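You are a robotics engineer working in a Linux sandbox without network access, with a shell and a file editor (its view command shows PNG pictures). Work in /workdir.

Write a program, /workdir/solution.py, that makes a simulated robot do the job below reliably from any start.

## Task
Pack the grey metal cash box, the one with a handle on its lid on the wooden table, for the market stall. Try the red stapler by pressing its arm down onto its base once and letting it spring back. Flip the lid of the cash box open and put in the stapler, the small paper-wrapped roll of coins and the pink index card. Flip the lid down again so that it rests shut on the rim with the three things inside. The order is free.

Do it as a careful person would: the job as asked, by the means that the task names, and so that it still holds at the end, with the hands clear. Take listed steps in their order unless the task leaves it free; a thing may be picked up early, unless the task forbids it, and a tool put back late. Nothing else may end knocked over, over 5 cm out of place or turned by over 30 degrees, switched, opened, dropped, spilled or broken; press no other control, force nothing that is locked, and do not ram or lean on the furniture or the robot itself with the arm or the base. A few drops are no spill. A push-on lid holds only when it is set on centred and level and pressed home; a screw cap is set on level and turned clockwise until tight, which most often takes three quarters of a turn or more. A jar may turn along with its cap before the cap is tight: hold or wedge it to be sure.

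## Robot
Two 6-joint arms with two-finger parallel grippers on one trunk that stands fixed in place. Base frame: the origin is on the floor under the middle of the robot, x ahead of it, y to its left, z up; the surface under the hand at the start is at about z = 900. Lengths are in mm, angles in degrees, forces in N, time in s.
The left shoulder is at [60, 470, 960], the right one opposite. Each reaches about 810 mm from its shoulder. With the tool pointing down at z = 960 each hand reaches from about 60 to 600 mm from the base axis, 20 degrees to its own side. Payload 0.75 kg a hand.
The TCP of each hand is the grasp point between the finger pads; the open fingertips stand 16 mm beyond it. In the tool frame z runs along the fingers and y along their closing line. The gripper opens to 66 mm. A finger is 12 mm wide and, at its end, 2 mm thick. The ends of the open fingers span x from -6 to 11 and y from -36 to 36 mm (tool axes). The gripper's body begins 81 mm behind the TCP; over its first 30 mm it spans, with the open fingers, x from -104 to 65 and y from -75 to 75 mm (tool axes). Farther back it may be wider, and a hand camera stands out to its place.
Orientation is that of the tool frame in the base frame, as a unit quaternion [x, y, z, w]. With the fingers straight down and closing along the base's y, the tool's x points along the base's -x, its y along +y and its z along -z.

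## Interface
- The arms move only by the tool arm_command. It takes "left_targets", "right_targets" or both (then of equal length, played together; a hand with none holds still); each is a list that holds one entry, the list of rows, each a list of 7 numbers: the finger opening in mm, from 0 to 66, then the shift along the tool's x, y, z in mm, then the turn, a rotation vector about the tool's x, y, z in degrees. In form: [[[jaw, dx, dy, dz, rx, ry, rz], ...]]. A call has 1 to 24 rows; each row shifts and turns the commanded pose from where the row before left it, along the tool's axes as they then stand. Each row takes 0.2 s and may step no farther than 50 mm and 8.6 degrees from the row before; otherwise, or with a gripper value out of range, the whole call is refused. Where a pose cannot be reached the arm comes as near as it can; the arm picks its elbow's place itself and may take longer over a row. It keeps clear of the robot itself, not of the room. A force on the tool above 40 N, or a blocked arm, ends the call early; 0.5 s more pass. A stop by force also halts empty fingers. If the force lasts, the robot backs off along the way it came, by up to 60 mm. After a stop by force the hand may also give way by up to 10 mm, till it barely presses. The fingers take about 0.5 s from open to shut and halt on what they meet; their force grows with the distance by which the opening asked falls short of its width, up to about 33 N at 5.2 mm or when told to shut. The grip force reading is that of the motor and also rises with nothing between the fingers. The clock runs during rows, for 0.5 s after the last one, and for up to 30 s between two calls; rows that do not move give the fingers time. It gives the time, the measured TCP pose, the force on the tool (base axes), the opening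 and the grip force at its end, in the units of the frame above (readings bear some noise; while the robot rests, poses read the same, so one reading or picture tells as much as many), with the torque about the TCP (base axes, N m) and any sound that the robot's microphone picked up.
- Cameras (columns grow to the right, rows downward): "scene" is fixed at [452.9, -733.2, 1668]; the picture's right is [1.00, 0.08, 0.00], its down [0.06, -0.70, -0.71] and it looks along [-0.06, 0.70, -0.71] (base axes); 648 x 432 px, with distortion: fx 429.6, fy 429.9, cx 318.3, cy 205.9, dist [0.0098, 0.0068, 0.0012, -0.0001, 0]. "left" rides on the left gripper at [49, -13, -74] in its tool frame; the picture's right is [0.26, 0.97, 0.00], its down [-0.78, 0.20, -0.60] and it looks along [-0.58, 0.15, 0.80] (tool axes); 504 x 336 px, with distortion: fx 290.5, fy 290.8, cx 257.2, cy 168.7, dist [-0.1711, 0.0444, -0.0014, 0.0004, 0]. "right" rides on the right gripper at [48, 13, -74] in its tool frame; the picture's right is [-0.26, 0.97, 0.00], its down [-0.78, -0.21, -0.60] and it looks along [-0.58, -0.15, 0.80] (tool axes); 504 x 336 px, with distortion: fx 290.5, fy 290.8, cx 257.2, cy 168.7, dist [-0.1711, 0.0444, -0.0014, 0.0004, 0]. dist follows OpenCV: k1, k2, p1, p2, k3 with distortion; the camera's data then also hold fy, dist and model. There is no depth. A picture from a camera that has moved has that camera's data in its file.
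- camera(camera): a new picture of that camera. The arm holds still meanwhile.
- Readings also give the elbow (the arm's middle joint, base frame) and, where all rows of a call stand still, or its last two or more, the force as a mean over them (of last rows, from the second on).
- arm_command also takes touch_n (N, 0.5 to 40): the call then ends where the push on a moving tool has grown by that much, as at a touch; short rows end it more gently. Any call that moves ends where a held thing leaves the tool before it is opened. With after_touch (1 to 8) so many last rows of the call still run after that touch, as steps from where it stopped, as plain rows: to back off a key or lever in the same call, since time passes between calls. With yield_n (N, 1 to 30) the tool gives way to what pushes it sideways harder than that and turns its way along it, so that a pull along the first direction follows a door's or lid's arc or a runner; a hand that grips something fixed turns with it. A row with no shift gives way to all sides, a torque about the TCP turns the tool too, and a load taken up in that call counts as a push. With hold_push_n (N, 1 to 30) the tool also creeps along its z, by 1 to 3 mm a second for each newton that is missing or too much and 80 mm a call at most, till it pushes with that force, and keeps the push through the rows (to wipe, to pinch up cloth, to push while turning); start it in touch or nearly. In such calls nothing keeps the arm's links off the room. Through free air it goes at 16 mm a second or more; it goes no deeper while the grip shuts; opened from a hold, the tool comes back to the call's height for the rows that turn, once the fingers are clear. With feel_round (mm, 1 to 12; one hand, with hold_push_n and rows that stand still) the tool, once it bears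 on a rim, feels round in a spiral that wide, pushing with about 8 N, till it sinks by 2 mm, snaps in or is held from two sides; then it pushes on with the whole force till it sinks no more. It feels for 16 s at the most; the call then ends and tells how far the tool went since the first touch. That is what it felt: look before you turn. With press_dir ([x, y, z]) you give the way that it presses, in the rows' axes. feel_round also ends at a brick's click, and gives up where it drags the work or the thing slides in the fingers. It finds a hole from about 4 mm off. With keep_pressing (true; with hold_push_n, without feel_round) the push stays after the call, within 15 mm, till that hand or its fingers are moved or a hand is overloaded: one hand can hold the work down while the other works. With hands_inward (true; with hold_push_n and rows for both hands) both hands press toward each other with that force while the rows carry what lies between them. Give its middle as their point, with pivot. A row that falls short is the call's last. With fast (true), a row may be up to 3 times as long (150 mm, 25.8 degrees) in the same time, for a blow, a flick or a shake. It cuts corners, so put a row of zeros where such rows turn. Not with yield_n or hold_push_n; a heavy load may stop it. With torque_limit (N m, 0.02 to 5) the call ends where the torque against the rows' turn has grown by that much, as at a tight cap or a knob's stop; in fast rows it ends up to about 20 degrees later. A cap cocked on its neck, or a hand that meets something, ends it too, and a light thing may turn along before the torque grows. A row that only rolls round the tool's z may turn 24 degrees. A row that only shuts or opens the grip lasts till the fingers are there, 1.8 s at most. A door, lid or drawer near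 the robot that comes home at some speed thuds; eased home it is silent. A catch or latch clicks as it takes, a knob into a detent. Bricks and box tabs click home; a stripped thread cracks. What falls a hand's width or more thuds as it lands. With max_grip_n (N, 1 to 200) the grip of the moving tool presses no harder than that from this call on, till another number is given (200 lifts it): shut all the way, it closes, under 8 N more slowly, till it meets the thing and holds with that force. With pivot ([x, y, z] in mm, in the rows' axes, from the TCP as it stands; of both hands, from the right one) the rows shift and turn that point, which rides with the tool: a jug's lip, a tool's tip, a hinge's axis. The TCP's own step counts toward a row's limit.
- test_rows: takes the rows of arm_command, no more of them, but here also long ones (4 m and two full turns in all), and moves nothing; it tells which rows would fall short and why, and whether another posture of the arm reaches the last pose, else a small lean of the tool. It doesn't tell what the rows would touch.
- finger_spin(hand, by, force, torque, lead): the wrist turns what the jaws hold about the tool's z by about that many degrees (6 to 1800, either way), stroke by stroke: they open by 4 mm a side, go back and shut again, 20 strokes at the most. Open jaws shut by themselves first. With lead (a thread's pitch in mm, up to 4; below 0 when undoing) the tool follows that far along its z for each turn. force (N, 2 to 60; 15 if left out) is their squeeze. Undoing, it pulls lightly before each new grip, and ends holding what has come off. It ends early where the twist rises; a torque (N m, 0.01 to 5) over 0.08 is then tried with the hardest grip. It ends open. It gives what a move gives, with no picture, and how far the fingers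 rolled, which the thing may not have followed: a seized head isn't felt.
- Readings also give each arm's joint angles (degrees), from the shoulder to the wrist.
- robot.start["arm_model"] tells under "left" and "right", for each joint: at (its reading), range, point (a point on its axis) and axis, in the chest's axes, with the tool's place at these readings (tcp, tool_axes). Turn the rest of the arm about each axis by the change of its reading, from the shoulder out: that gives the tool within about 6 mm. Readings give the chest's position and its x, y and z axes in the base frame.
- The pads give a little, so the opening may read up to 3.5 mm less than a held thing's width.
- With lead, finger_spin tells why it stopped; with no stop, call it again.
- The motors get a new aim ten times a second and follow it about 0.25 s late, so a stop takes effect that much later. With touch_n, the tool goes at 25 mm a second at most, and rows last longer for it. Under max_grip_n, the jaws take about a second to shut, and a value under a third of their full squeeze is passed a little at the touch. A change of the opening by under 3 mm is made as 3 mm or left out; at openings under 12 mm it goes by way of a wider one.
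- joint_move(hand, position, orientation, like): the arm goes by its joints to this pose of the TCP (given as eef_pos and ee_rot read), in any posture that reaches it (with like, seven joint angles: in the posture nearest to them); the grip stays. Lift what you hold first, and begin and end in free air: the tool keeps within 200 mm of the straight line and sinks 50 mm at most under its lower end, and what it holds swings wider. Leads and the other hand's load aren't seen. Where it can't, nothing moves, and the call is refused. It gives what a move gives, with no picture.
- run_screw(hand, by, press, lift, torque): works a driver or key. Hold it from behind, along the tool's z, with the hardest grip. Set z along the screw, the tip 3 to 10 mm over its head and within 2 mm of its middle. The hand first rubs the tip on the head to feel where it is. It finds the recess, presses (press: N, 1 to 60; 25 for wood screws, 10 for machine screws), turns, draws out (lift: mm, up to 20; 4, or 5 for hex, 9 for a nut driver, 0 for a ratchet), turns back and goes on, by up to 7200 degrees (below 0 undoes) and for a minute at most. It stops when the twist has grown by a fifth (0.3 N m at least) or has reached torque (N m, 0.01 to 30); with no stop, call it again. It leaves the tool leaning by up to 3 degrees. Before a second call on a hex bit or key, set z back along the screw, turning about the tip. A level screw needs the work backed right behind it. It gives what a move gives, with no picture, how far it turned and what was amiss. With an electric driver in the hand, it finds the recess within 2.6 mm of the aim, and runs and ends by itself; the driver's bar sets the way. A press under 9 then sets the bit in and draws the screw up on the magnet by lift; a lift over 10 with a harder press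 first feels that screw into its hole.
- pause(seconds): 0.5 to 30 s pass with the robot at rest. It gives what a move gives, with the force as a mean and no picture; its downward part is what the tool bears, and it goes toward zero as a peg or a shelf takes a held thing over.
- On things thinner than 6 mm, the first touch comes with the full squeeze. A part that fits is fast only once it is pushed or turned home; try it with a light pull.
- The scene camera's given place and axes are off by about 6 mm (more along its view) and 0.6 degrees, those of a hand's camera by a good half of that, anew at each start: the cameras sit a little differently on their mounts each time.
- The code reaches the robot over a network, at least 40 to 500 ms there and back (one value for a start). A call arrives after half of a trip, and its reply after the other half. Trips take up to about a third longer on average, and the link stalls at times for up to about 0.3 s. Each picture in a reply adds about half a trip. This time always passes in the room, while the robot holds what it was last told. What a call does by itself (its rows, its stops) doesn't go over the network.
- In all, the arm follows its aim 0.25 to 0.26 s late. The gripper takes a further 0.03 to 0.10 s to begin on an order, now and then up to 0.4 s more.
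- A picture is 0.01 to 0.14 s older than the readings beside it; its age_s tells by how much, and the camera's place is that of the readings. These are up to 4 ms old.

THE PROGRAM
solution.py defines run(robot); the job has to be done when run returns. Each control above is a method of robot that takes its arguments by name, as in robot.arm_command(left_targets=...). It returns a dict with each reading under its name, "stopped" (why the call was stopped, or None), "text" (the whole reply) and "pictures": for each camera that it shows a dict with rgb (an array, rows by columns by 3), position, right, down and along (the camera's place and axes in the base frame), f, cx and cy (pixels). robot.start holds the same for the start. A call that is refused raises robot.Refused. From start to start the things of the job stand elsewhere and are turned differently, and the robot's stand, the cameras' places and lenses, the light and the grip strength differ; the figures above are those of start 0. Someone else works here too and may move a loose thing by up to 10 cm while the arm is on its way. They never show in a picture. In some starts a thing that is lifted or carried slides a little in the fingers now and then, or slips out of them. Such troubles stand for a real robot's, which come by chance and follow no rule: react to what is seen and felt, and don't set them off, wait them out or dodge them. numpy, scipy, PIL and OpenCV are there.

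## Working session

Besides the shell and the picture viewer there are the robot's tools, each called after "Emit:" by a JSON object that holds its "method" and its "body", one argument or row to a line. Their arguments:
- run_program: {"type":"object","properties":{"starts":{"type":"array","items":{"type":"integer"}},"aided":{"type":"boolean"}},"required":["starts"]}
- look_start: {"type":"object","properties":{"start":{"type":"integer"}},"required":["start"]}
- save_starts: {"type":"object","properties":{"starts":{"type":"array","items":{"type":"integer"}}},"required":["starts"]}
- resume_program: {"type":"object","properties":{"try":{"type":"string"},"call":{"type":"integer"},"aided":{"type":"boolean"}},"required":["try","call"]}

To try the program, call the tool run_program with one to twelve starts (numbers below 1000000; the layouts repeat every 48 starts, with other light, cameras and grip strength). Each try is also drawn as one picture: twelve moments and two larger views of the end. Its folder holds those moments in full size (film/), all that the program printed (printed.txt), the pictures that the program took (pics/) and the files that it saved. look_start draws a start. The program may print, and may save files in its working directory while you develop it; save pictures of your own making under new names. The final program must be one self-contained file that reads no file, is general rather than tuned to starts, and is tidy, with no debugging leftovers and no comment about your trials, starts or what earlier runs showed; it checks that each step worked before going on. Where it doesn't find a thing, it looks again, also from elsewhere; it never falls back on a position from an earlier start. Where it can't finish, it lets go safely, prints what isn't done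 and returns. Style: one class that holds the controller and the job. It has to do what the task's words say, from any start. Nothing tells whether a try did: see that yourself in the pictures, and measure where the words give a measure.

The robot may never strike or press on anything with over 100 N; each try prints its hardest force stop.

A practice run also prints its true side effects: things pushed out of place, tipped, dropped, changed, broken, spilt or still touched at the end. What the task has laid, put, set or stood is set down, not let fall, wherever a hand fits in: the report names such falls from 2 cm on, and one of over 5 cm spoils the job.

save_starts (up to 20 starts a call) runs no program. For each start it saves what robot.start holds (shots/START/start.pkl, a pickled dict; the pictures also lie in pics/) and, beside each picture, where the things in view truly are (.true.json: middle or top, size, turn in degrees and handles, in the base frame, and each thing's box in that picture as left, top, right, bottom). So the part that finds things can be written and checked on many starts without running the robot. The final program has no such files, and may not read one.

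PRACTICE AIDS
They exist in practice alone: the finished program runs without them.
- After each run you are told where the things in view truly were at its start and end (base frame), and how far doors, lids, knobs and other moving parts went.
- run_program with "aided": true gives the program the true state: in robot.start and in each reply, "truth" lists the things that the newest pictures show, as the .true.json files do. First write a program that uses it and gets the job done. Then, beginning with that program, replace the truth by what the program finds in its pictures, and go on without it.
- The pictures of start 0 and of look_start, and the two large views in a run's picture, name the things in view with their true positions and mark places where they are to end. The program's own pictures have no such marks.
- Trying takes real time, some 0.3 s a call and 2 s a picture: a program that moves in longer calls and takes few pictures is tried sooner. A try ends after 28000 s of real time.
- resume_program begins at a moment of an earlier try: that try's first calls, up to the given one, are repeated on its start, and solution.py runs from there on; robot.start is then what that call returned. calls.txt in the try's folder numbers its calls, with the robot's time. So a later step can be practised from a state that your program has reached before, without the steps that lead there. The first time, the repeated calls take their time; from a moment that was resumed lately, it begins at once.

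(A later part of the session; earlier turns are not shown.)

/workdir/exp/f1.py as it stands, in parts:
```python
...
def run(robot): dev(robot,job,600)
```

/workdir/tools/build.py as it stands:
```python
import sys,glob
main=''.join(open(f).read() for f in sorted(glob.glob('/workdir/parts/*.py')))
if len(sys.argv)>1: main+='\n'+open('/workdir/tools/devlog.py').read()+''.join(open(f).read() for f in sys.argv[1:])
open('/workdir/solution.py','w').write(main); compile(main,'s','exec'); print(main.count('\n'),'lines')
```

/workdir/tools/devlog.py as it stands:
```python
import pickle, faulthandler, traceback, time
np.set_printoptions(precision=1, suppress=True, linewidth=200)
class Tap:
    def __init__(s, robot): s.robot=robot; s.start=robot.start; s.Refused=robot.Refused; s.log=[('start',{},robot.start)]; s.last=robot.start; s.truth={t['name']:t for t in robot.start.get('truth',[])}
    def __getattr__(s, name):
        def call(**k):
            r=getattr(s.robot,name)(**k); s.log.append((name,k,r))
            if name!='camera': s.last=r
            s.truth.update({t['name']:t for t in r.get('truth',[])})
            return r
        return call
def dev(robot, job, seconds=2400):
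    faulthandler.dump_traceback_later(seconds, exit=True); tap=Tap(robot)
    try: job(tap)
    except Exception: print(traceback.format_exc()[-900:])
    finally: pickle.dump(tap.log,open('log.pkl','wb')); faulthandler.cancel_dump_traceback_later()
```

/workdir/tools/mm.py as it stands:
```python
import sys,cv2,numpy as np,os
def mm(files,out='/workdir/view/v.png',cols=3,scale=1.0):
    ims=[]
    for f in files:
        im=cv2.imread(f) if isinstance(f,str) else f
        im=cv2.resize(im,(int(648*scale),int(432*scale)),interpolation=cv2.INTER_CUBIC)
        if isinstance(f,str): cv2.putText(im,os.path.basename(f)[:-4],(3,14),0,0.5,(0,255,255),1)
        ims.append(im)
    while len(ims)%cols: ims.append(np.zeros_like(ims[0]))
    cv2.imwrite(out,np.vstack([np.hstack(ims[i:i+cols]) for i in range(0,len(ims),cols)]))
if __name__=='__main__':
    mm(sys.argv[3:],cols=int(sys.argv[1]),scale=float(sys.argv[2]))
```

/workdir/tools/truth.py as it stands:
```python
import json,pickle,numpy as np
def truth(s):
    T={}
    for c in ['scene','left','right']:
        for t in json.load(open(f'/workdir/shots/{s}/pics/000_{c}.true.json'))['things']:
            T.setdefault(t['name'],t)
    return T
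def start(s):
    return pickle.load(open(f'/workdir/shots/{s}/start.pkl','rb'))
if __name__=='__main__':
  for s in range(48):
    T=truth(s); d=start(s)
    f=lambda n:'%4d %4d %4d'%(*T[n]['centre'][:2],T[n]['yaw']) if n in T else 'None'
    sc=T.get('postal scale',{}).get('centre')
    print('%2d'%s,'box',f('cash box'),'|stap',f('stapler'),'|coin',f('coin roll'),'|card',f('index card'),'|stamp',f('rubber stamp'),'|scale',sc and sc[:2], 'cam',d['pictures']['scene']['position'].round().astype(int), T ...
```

Emit:
{"method": "run_program", "body": {
  "starts": [0,7,39,12,36,38,25,18,44,22,17,35],
  "aided": true
}}

```text
start 0: the program ran to its end; ended at 40 s after 18 calls; force stops 0; side effects: none; picture: runs/013_start0/film.png
truly, at the start (base frame, mm): stapler arm middle [383.0, -23.0, 941.0], turned to -0.0 degrees (shut 0.0, open 9.0); cash box lid middle [549.0, -227.0, 976.0], turned to -0.0 degrees (shut 0.0, open 105.0); stapler middle [382.0, -22.0, 916.0], turned -33.0 degrees; cash box middle [549.0, -229.0, 926.0], turned -177.0 degrees; coin roll middle [319.0, -398.0, 912.0], turned -97.0 degrees; index card middle [384.0, 185.0, 901.0], turned 127.0 degrees; rubber stamp middle [350.0, -480.0, 939.0], turned 90.0 degrees; postal scale middle [420.0, -710.0, 909.0], turned -90.0 degrees; postal scale tare button middle [334.0, -765.0, 919.0], slid to -0.0 (shut 0.0, open 2.0); badge press ram middle [705.0, -410.0, 1046.0], slid to -0.0 (shut 0.0, open 75.0)
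truly, at the end (base frame, mm): stapler arm middle [383.0, -23.0, 941.0], turned to -0.0 degrees (shut 0.0, open 9.0); cash box lid middle [549.0, -227.0, 976.0], turned to -0.0 degrees (shut 0.0, open 105.0); stapler middle [382.0, -22.0, 916.0], turned -33.0 degrees; cash box middle [549.0, -229.0, 926.0], turned -177.0 degrees; coin roll middle [319.0, -398.0, 912.0], turned -97.0 degrees; index card middle [384.0, 185.0, 901.0], turned 127.0 degrees; rubber stamp middle [350.0, -480.0, 939.0], turned 90.0 degrees; badge press ram middle [705.0, -410.0, 1046.0], slid to -0.0 (shut 0.0, open 75.0); badge press middle [750.0, -410.0, 995.0], turned -90.0 degrees
truly, parts that move: stapler arm turns from 0 (shut) to 9 (open) degrees: -0 at the start, -0 to -0 on the way, -0 at the end; cash box lid turns from 0 (shut) to 105 (open) degrees: -0 at the start, -0 to -0 on the way, -0 at the end; postal scale tare button slides from 0 (shut) to 2 (open) mm: -0 at the start, -0 to -0 on the way, -0 at the end; badge press ram slides from 0 (shut) to 75 (open) mm: -0 at the start, -0 to -0 on the way, -0 at the end

start 7: the program ran to its end; ended at 40 s after 19 calls; force stops 0; side effects: none; picture: runs/013_start7/film.png
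truly, at the start (base frame, mm): stapler arm middle [422.0, -53.0, 941.0], turned to -0.0 degrees (shut 0.0, open 9.0); cash box lid middle [620.0, -121.0, 976.0], turned to -0.0 degrees (shut 0.0, open 105.0); stapler middle [422.0, -54.0, 916.0], turned 89.0 degrees; cash box middle [620.0, -119.0, 926.0], turned -3.0 degrees; coin roll middle [384.0, -240.0, 912.0], turned 168.0 degrees; index card middle [395.0, 235.0, 901.0], turned -39.0 degrees; rubber stamp middle [400.0, -430.0, 939.0], turned 90.0 degrees; postal scale tare button middle [384.0, -715.0, 919.0], slid to -0.0 (shut 0.0, open 2.0); postal scale middle [470.0, -660.0, 909.0], turned -90.0 degrees; microwave door middle [56.0, -758.0, 1001.0], turned to 0.0 degrees (shut 0.0, open 100.0)
truly, at the end (base frame, mm): stapler arm middle [422.0, -53.0, 941.0], turned to -0.0 degrees (shut 0.0, open 9.0); cash box lid middle [620.0, -121.0, 976.0], turned to -0.0 degrees (shut 0.0, open 105.0); stapler middle [422.0, -54.0, 916.0], turned 89.0 degrees; cash box middle [620.0, -119.0, 926.0], turned -3.0 degrees; coin roll middle [384.0, -240.0, 912.0], turned 168.0 degrees; index card middle [395.0, 235.0, 901.0], turned -39.0 degrees; rubber stamp middle [400.0, -430.0, 939.0], turned 90.0 degrees
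truly, parts that move: stapler arm turns from 0 (shut) to 9 (open) degrees: -0 at the start, -0 to -0 on the way, -0 at the end; cash box lid turns from 0 (shut) to 105 (open) degrees: -0 at the start, -0 to -0 on the way, -0 at the end; postal scale tare button slides from 0 (shut) to 2 (open) mm: -0 at the start, -0 to -0 on the way, -0 at the end; microwave door turns from 0 (shut) to 100 (open) degrees: 0 at the start, 0 to 0 on the way, 0 at the end; badge press ram slides from 0 (shut) to 75 (open) mm: -0 at the start, -0 to -0 on the way, -0 at the end; badge press hand lever turns from 0 (shut) to 85 (open) degrees: -0 at the start, -0 to -0 on the way, -0 at the end

start 39: the program ran to its end; ended at 37 s after 19 calls; force stops 0; side effects: none; picture: runs/013_start39/film.png
truly, at the start (base frame, mm): stapler arm middle [486.0, 223.0, 941.0], turned to -0.0 degrees (shut 0.0, open 9.0); cash box lid middle [519.0, 56.0, 976.0], turned to -0.0 degrees (shut 0.0, open 105.0); stapler middle [485.0, 223.0, 916.0], turned 1.0 degrees; cash box middle [519.0, 54.0, 926.0], turned -171.0 degrees; coin roll middle [494.0, -145.0, 912.0], turned -127.0 degrees; index card middle [445.0, 318.0, 901.0], turned -27.0 degrees; postal scale tare button middle [434.0, -615.0, 919.0], slid to -0.0 (shut 0.0, open 2.0); microwave door middle [106.0, -658.0, 1001.0], turned to 0.0 degrees (shut 0.0, open 100.0); postal scale middle [520.0, -560.0, 909.0], turned -90.0 degrees; rubber stamp middle [450.0, -235.0, 939.0], turned 90.0 degrees
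truly, at the end (base frame, mm): stapler arm middle [486.0, 223.0, 941.0], turned to -0.0 degrees (shut 0.0, open 9.0); cash box lid middle [519.0, 56.0, 976.0], turned to -0.0 degrees (shut 0.0, open 105.0); stapler middle [485.0, 223.0, 916.0], turned 1.0 degrees; cash box middle [519.0, 54.0, 926.0], turned -171.0 degrees; coin roll middle [494.0, -145.0, 912.0], turned -127.0 degrees; index card middle [445.0, 318.0, 901.0], turned -27.0 degrees; rubber stamp middle [450.0, -235.0, 939.0], turned 90.0 degrees; postal scale middle [520.0, -560.0, 909.0], turned -90.0 degrees; badge press ram middle [805.0, -165.0, 1046.0], slid to -0.0 (shut 0.0, open 75.0)
truly, parts that move: stapler arm turns from 0 (shut) to 9 (open) degrees: -0 at the start, -0 to -0 on the way, -0 at the end; cash box lid turns from 0 (shut) to 105 (open) degrees: -0 at the start, -0 to -0 on the way, -0 at the end; postal scale tare button slides from 0 (shut) to 2 (open) mm: -0 at the start, -0 to -0 on the way, -0 at the end; microwave door turns from 0 (shut) to 100 (open) degrees: 0 at the start, 0 to 0 on the way, 0 at the end; badge press ram slides from 0 (shut) to 75 (open) mm: -0 at the start, -0 to -0 on the way, -0 at the end

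start 12: the program ran to its end; ended at 39 s after 18 calls; force stops 0; side effects: none; picture: runs/013_start12/film.png
truly, at the start (base frame, mm): stapler arm middle [351.0, 100.0, 941.0], turned to -0.0 degrees (shut 0.0, open 9.0); cash box lid middle [494.0, -119.0, 976.0], turned to -0.0 degrees (shut 0.0, open 105.0); stapler middle [352.0, 99.0, 916.0], turned 132.0 degrees; cash box middle [492.0, -119.0, 926.0], turned 90.0 degrees; coin roll middle [357.0, -175.0, 912.0], turned 151.0 degrees; index card middle [383.0, 277.0, 901.0], turned -164.0 degrees; rubber stamp middle [350.0, -380.0, 939.0], turned 90.0 degrees; postal scale middle [420.0, -710.0, 909.0], turned -90.0 degrees; postal scale tare button middle [334.0, -765.0, 919.0], slid to -0.0 (shut 0.0, open 2.0); badge press ram middle [705.0, -310.0, 1046.0], slid to -0.0 (shut 0.0, open 75.0)
truly, at the end (base frame, mm): stapler arm middle [351.0, 100.0, 941.0], turned to -0.0 degrees (shut 0.0, open 9.0); cash box lid middle [494.0, -119.0, 976.0], turned to -0.0 degrees (shut 0.0, open 105.0); stapler middle [352.0, 99.0, 916.0], turned 132.0 degrees; cash box middle [492.0, -119.0, 926.0], turned 90.0 degrees; coin roll middle [357.0, -175.0, 912.0], turned 151.0 degrees; index card middle [383.0, 277.0, 901.0], turned -164.0 degrees; rubber stamp middle [350.0, -380.0, 939.0], turned 90.0 degrees; badge press ram middle [705.0, -310.0, 1046.0], slid to -0.0 (shut 0.0, open 75.0); badge press middle [750.0, -310.0, 995.0], turned -90.0 degrees
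truly, parts that move: stapler arm turns from 0 (shut) to 9 (open) degrees: -0 at the start, -0 to -0 on the way, -0 at the end; cash box lid turns from 0 (shut) to 105 (open) degrees: -0 at the start, -0 to -0 on the way, -0 at the end; postal scale tare button slides from 0 (shut) to 2 (open) mm: -0 at the start, -0 to -0 on the way, -0 at the end; badge press ram slides from 0 (shut) to 75 (open) mm: -0 at the start, -0 to -0 on the way, -0 at the end; binding punch punch lever turns from 0 (shut) to 70 (open) degrees: -0 at the start, -0 to -0 on the way, -0 at the end; badge press hand lever turns from 0 (shut) to 85 (open) degrees: -0 at the start, -0 to -0 on the way, -0 at the end

start 36: the program ran to its end; ended at 45 s after 19 calls; force stops 0; side effects: none; picture: runs/013_start36/film.png
truly, at the start (base frame, mm): stapler arm middle [380.0, 168.0, 941.0], turned to -0.0 degrees (shut 0.0, open 9.0); cash box lid middle [399.0, -38.0, 976.0], turned to -0.0 degrees (shut 0.0, open 105.0); stapler middle [381.0, 167.0, 916.0], turned 153.0 degrees; cash box middle [400.0, -36.0, 926.0], turned -20.0 degrees; coin roll middle [422.0, -263.0, 912.0], turned -140.0 degrees; index card middle [379.0, 309.0, 901.0], turned 47.0 degrees; postal scale middle [420.0, -610.0, 909.0], turned -90.0 degrees; postal scale tare button middle [334.0, -665.0, 919.0], slid to -0.0 (shut 0.0, open 2.0); rubber stamp middle [350.0, -273.0, 939.0], turned 90.0 degrees; microwave door middle [6.0, -708.0, 1001.0], turned to 0.0 degrees (shut 0.0, open 100.0)
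truly, at the end (base frame, mm): stapler arm middle [380.0, 168.0, 941.0], turned to -0.0 degrees (shut 0.0, open 9.0); cash box lid middle [399.0, -38.0, 976.0], turned to -0.0 degrees (shut 0.0, open 105.0); stapler middle [381.0, 167.0, 916.0], turned 153.0 degrees; cash box middle [400.0, -36.0, 926.0], turned -20.0 degrees; coin roll middle [422.0, -263.0, 912.0], turned -140.0 degrees; index card middle [379.0, 309.0, 901.0], turned 47.0 degrees; rubber stamp middle [350.0, -273.0, 939.0], turned 90.0 degrees; badge press ram middle [705.0, -203.0, 1046.0], slid to -0.0 (shut 0.0, open 75.0); badge press middle [750.0, -203.0, 995.0], turned -90.0 degrees; postal scale middle [420.0, -610.0, 909.0], turned -90.0 degrees; badge press hand lever middle [791.0, -233.0, 1213.0], turned to -0.0 degrees (shut 0.0, open 85.0)
truly, parts that move: stapler arm turns from 0 (shut) to 9 (open) degrees: -0 at the start, -0 to -0 on the way, -0 at the end; cash box lid turns from 0 (shut) to 105 (open) degrees: -0 at the start, -0 to -0 on the way, -0 at the end; postal scale tare button slides from 0 (shut) to 2 (open) mm: -0 at the start, -0 to -0 on the way, -0 at the end; microwave door turns from 0 (shut) to 100 (open) degrees: 0 at the start, 0 to 0 on the way, 0 at the end; binding punch punch lever turns from 0 (shut) to 70 (open) degrees: -0 at the start, -0 to -0 on the way, -0 at the end; badge press ram slides from 0 (shut) to 75 (open) mm: -0 at the start, -0 to -0 on the way, -0 at the end; badge press hand lever turns from 0 (shut) to 85 (open) degrees: -0 at the start, -0 to -0 on the way, -0 at the end

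start 38: the program ran to its end; ended at 41 s after 19 calls; force stops 0; side effects: none; picture: runs/013_start38/film.png
truly, at the start (base frame, mm): stapler arm middle [365.0, 107.0, 941.0], turned to -0.0 degrees (shut 0.0, open 9.0); cash box lid middle [560.0, -113.0, 976.0], turned to -0.0 degrees (shut 0.0, open 105.0); stapler middle [364.0, 107.0, 916.0], turned -15.0 degrees; cash box middle [561.0, -111.0, 926.0], turned -16.0 degrees; coin roll middle [324.0, -178.0, 912.0], turned 6.0 degrees; index card middle [376.0, 238.0, 901.0], turned 133.0 degrees; rubber stamp middle [350.0, -386.0, 939.0], turned 90.0 degrees; postal scale middle [420.0, -710.0, 909.0], turned -90.0 degrees; postal scale tare button middle [334.0, -765.0, 919.0], slid to -0.0 (shut 0.0, open 2.0); badge press ram middle [705.0, -316.0, 1046.0], slid to -0.0 (shut 0.0, open 75.0)
truly, at the end (base frame, mm): stapler arm middle [365.0, 107.0, 941.0], turned to -0.0 degrees (shut 0.0, open 9.0); cash box lid middle [560.0, -113.0, 976.0], turned to -0.0 degrees (shut 0.0, open 105.0); stapler middle [364.0, 107.0, 916.0], turned -15.0 degrees; cash box middle [561.0, -111.0, 926.0], turned -16.0 degrees; coin roll middle [324.0, -178.0, 912.0], turned 6.0 degrees; index card middle [376.0, 238.0, 901.0], turned 133.0 degrees; rubber stamp middle [350.0, -386.0, 939.0], turned 90.0 degrees; badge press ram middle [705.0, -316.0, 1046.0], slid to -0.0 (shut 0.0, open 75.0); badge press middle [750.0, -316.0, 995.0], turned -90.0 degrees
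truly, parts that move: stapler arm turns from 0 (shut) to 9 (open) degrees: -0 at the start, -0 to -0 on the way, -0 at the end; cash box lid turns from 0 (shut) to 105 (open) degrees: -0 at the start, -0 to -0 on the way, -0 at the end; postal scale tare button slides from 0 (shut) to 2 (open) mm: -0 at the start, -0 to -0 on the way, -0 at the end; badge press ram slides from 0 (shut) to 75 (open) mm: -0 at the start, -0 to -0 on the way, -0 at the end; binding punch punch lever turns from 0 (shut) to 70 (open) degrees: -0 at the start, -0 to -0 on the way, -0 at the end

start 25: the program ran to its end; ended at 43 s after 19 calls; force stops 0; side effects: none; picture: runs/013_start25/film.png
truly, at the start (base frame, mm): stapler arm middle [509.0, 29.0, 941.0], turned to -0.0 degrees (shut 0.0, open 9.0); cash box lid middle [630.0, -207.0, 976.0], turned to -0.0 degrees (shut 0.0, open 105.0); stapler middle [508.0, 29.0, 916.0], turned -5.0 degrees; cash box middle [628.0, -207.0, 926.0], turned 78.0 degrees; coin roll middle [466.0, -213.0, 912.0], turned 85.0 degrees; index card middle [502.0, 160.0, 901.0], turned -74.0 degrees; rubber stamp middle [450.0, -468.0, 939.0], turned 90.0 degrees
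truly, at the end (base frame, mm): stapler arm middle [509.0, 29.0, 941.0], turned to -0.0 degrees (shut 0.0, open 9.0); cash box lid middle [630.0, -207.0, 976.0], turned to -0.0 degrees (shut 0.0, open 105.0); stapler middle [508.0, 29.0, 916.0], turned -5.0 degrees; cash box middle [628.0, -207.0, 926.0], turned 78.0 degrees; coin roll middle [466.0, -213.0, 912.0], turned 85.0 degrees; index card middle [502.0, 160.0, 901.0], turned -74.0 degrees
truly, parts that move: stapler arm turns from 0 (shut) to 9 (open) degrees: -0 at the start, -0 to -0 on the way, -0 at the end; cash box lid turns from 0 (shut) to 105 (open) degrees: -0 at the start, -0 to -0 on the way, -0 at the end; postal scale tare button slides from 0 (shut) to 2 (open) mm: -0 at the start, -0 to -0 on the way, -0 at the end; microwave door turns from 0 (shut) to 100 (open) degrees: 0 at the start, 0 to 0 on the way, 0 at the end

start 18: the program ran to its end; ended at 37 s after 19 calls; force stops 0; side effects: none; picture: runs/013_start18/film.png
truly, at the start (base frame, mm): stapler arm middle [346.0, 273.0, 941.0], turned to -0.0 degrees (shut 0.0, open 9.0); cash box lid middle [441.0, 65.0, 976.0], turned to -0.0 degrees (shut 0.0, open 105.0); stapler middle [345.0, 272.0, 916.0], turned 39.0 degrees; cash box middle [439.0, 65.0, 926.0], turned 91.0 degrees; coin roll middle [422.0, -157.0, 912.0], turned 136.0 degrees; index card middle [355.0, 416.0, 901.0], turned -171.0 degrees; postal scale tare button middle [334.0, -615.0, 919.0], slid to -0.0 (shut 0.0, open 2.0); postal scale middle [420.0, -560.0, 909.0], turned -90.0 degrees; rubber stamp middle [350.0, -212.0, 939.0], turned 90.0 degrees; outgoing parcel middle [450.0, -800.0, 934.0], turned 90.0 degrees
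truly, at the end (base frame, mm): stapler arm middle [346.0, 273.0, 941.0], turned to -0.0 degrees (shut 0.0, open 9.0); cash box lid middle [441.0, 65.0, 976.0], turned to -0.0 degrees (shut 0.0, open 105.0); stapler middle [345.0, 272.0, 916.0], turned 39.0 degrees; cash box middle [439.0, 65.0, 926.0], turned 91.0 degrees; coin roll middle [422.0, -157.0, 912.0], turned 136.0 degrees; index card middle [355.0, 416.0, 901.0], turned -171.0 degrees; rubber stamp middle [350.0, -212.0, 939.0], turned 90.0 degrees; badge press ram middle [705.0, -142.0, 1046.0], slid to -0.0 (shut 0.0, open 75.0); badge press middle [750.0, -142.0, 995.0], turned -90.0 degrees; badge press hand lever middle [791.0, -172.0, 1213.0], turned to -0.0 degrees (shut 0.0, open 85.0)
truly, parts that move: stapler arm turns from 0 (shut) to 9 (open) degrees: -0 at the start, -0 to -0 on the way, -0 at the end; cash box lid turns from 0 (shut) to 105 (open) degrees: -0 at the start, -0 to -0 on the way, -0 at the end; postal scale tare button slides from 0 (shut) to 2 (open) mm: -0 at the start, -0 to -0 on the way, -0 at the end; binding punch punch lever turns from 0 (shut) to 70 (open) degrees: -0 at the start, -0 to -0 on the way, -0 at the end; microwave door turns from 0 (shut) to 100 (open) degrees: 0 at the start, 0 to 0 on the way, 0 at the end; badge press ram slides from 0 (shut) to 75 (open) mm: -0 at the start, -0 to -0 on the way, -0 at the end; badge press hand lever turns from 0 (shut) to 85 (open) degrees: -0 at the start, -0 to -0 on the way, -0 at the end

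start 44: the program ran to its end; ended at 39 s after 19 calls; force stops 0; side effects: none; picture: runs/013_start44/film.png
truly, at the start (base frame, mm): stapler arm middle [492.0, 131.0, 941.0], turned to -0.0 degrees (shut 0.0, open 9.0); cash box lid middle [640.0, -208.0, 976.0], turned to -0.0 degrees (shut 0.0, open 105.0); stapler middle [491.0, 132.0, 916.0], turned -51.0 degrees; cash box middle [642.0, -208.0, 926.0], turned -95.0 degrees; coin roll middle [484.0, -138.0, 912.0], turned 84.0 degrees; index card middle [508.0, 272.0, 901.0], turned 88.0 degrees; rubber stamp middle [450.0, -382.0, 939.0], turned 90.0 degrees; postal scale middle [520.0, -710.0, 909.0], turned -90.0 degrees; microwave door middle [106.0, -808.0, 1001.0], turned to 0.0 degrees (shut 0.0, open 100.0)
truly, at the end (base frame, mm): stapler arm middle [492.0, 131.0, 941.0], turned to -0.0 degrees (shut 0.0, open 9.0); cash box lid middle [640.0, -208.0, 976.0], turned to -0.0 degrees (shut 0.0, open 105.0); stapler middle [491.0, 132.0, 916.0], turned -51.0 degrees; cash box middle [642.0, -208.0, 926.0], turned -95.0 degrees; coin roll middle [484.0, -138.0, 912.0], turned 84.0 degrees; index card middle [508.0, 272.0, 901.0], turned 88.0 degrees; rubber stamp middle [450.0, -382.0, 939.0], turned 90.0 degrees; badge press ram middle [805.0, -312.0, 1046.0], slid to -0.0 (shut 0.0, open 75.0)
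truly, parts that move: stapler arm turns from 0 (shut) to 9 (open) degrees: -0 at the start, -0 to -0 on the way, -0 at the end; cash box lid turns from 0 (shut) to 105 (open) degrees: -0 at the start, -0 to -0 on the way, -0 at the end; microwave door turns from 0 (shut) to 100 (open) degrees: 0 at the start, 0 to 0 on the way, 0 at the end; postal scale tare button slides from 0 (shut) to 2 (open) mm: -0 at the start, -0 to -0 on the way, -0 at the end; badge press ram slides from 0 (shut) to 75 (open) mm: -0 at the start, -0 to -0 on the way, -0 at the end

start 22: the program ran to its end; ended at 39 s after 18 calls; force stops 0; side effects: none; picture: runs/013_start22/film.png
truly, at the start (base frame, mm): stapler arm middle [367.0, -149.0, 941.0], turned to -0.0 degrees (shut 0.0, open 9.0); cash box lid middle [607.0, -276.0, 976.0], turned to -0.0 degrees (shut 0.0, open 105.0); stapler middle [367.0, -148.0, 916.0], turned -70.0 degrees; cash box middle [607.0, -278.0, 926.0], turned 173.0 degrees; coin roll middle [358.0, -332.0, 912.0], turned -96.0 degrees; index card middle [349.0, 98.0, 901.0], turned 6.0 degrees; rubber stamp middle [350.0, -576.0, 939.0], turned 90.0 degrees; bulb box middle [624.0, 735.0, 1005.0], turned -92.0 degrees
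truly, at the end (base frame, mm): stapler arm middle [367.0, -149.0, 941.0], turned to -0.0 degrees (shut 0.0, open 9.0); cash box lid middle [607.0, -276.0, 976.0], turned to -0.0 degrees (shut 0.0, open 105.0); stapler middle [367.0, -148.0, 916.0], turned -70.0 degrees; cash box middle [607.0, -278.0, 926.0], turned 173.0 degrees; coin roll middle [358.0, -332.0, 912.0], turned -96.0 degrees; index card middle [349.0, 98.0, 901.0], turned 6.0 degrees; binding punch middle [675.0, 4.0, 942.0], turned -90.0 degrees
truly, parts that move: stapler arm turns from 0 (shut) to 9 (open) degrees: -0 at the start, -0 to -0 on the way, -0 at the end; cash box lid turns from 0 (shut) to 105 (open) degrees: -0 at the start, -0 to -0 on the way, -0 at the end; hand vacuum power button slides from 0 (shut) to 2 (open) mm: -0 at the start, -0 to -0 on the way, -0 at the end; badge press ram slides from 0 (shut) to 75 (open) mm: -0 at the start, -0 to -0 on the way, -0 at the end

start 17: the program ran to its end; ended at 36 s after 19 calls; force stops 0; side effects: none; picture: runs/013_start17/film.png
truly, at the start (base frame, mm): stapler arm middle [454.0, 243.0, 941.0], turned to -0.0 degrees (shut 0.0, open 9.0); cash box lid middle [460.0, 54.0, 976.0], turned to -0.0 degrees (shut 0.0, open 105.0); stapler middle [453.0, 243.0, 916.0], turned -20.0 degrees; cash box middle [459.0, 56.0, 926.0], turned 14.0 degrees; coin roll middle [427.0, -137.0, 912.0], turned 17.0 degrees; index card middle [417.0, 398.0, 901.0], turned 22.0 degrees; postal scale tare button middle [384.0, -615.0, 919.0], slid to -0.0 (shut 0.0, open 2.0); postal scale middle [470.0, -560.0, 909.0], turned -90.0 degrees; microwave door middle [56.0, -658.0, 1001.0], turned to 0.0 degrees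 (shut 0.0, open 100.0); rubber stamp middle [400.0, -217.0, 939.0], turned 90.0 degrees; outgoing parcel middle [500.0, -800.0, 934.0], turned 90.0 degrees
truly, at the end (base frame, mm): stapler arm middle [454.0, 243.0, 941.0], turned to -0.0 degrees (shut 0.0, open 9.0); cash box lid middle [460.0, 54.0, 976.0], turned to -0.0 degrees (shut 0.0, open 105.0); stapler middle [453.0, 243.0, 916.0], turned -20.0 degrees; cash box middle [459.0, 56.0, 926.0], turned 14.0 degrees; coin roll middle [427.0, -137.0, 912.0], turned 17.0 degrees; index card middle [417.0, 398.0, 901.0], turned 22.0 degrees; rubber stamp middle [400.0, -217.0, 939.0], turned 90.0 degrees; badge press ram middle [755.0, -147.0, 1046.0], slid to -0.0 (shut 0.0, open 75.0); postal scale middle [470.0, -560.0, 909.0], turned -90.0 degrees; postal scale tare button middle [384.0, -615.0, 919.0], slid to -0.0 (shut 0.0, open 2.0)
truly, parts that move: stapler arm turns from 0 (shut) to 9 (open) degrees: -0 at the start, -0 to -0 on the way, -0 at the end; cash box lid turns from 0 (shut) to 105 (open) degrees: -0 at the start, -0 to -0 on the way, -0 at the end; postal scale tare button slides from 0 (shut) to 2 (open) mm: -0 at the start, -0 to -0 on the way, -0 at the end; microwave door turns from 0 (shut) to 100 (open) degrees: 0 at the start, 0 to 0 on the way, 0 at the end; badge press ram slides from 0 (shut) to 75 (open) mm: -0 at the start, -0 to -0 on the way, -0 at the end

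start 35: the program ran to its end; ended at 41 s after 19 calls; force stops 0; side effects: none; picture: runs/013_start35/film.png
truly, at the start (base frame, mm): stapler arm middle [439.0, -11.0, 941.0], turned to -0.0 degrees (shut 0.0, open 9.0); cash box lid middle [626.0, -191.0, 976.0], turned to -0.0 degrees (shut 0.0, open 105.0); stapler middle [438.0, -10.0, 916.0], turned -34.0 degrees; cash box middle [626.0, -189.0, 926.0], turned 1.0 degrees; coin roll middle [431.0, -183.0, 912.0], turned 49.0 degrees; index card middle [441.0, 111.0, 901.0], turned -12.0 degrees; rubber stamp middle [400.0, -424.0, 939.0], turned 90.0 degrees; postal scale middle [470.0, -760.0, 909.0], turned -90.0 degrees; postal scale tare button middle [384.0, -815.0, 919.0], slid to -0.0 (shut 0.0, open 2.0)
truly, at the end (base frame, mm): stapler arm middle [439.0, -11.0, 941.0], turned to -0.0 degrees (shut 0.0, open 9.0); cash box lid middle [626.0, -191.0, 976.0], turned to -0.0 degrees (shut 0.0, open 105.0); stapler middle [438.0, -10.0, 916.0], turned -34.0 degrees; cash box middle [626.0, -189.0, 926.0], turned 1.0 degrees; coin roll middle [431.0, -183.0, 912.0], turned 49.0 degrees; index card middle [441.0, 111.0, 901.0], turned -12.0 degrees; rubber stamp middle [400.0, -424.0, 939.0], turned 90.0 degrees; badge press ram middle [755.0, -354.0, 1046.0], slid to -0.0 (shut 0.0, open 75.0); badge press middle [800.0, -354.0, 995.0], turned -90.0 degrees
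truly, parts that move: stapler arm turns from 0 (shut) to 9 (open) degrees: -0 at the start, -0 to -0 on the way, -0 at the end; cash box lid turns from 0 (shut) to 105 (open) degrees: -0 at the start, -0 to -0 on the way, -0 at the end; postal scale tare button slides from 0 (shut) to 2 (open) mm: -0 at the start, -0 to -0 on the way, -0 at the end; badge press ram slides from 0 (shut) to 75 (open) mm: -0 at the start, -0 to -0 on the way, -0 at the end; badge press hand lever turns from 0 (shut) to 85 (open) degrees: -0 at the start, -0 to -0 on the way, -0 at the end
```

```bash
cd /workdir
cat runs/013_*/printed.txt | head; python3 tools/mm.py 4 0.6 $(ls runs/013_start{39,36}/pics/*.png | grep -v 000_)
```

```text
(no output)
```

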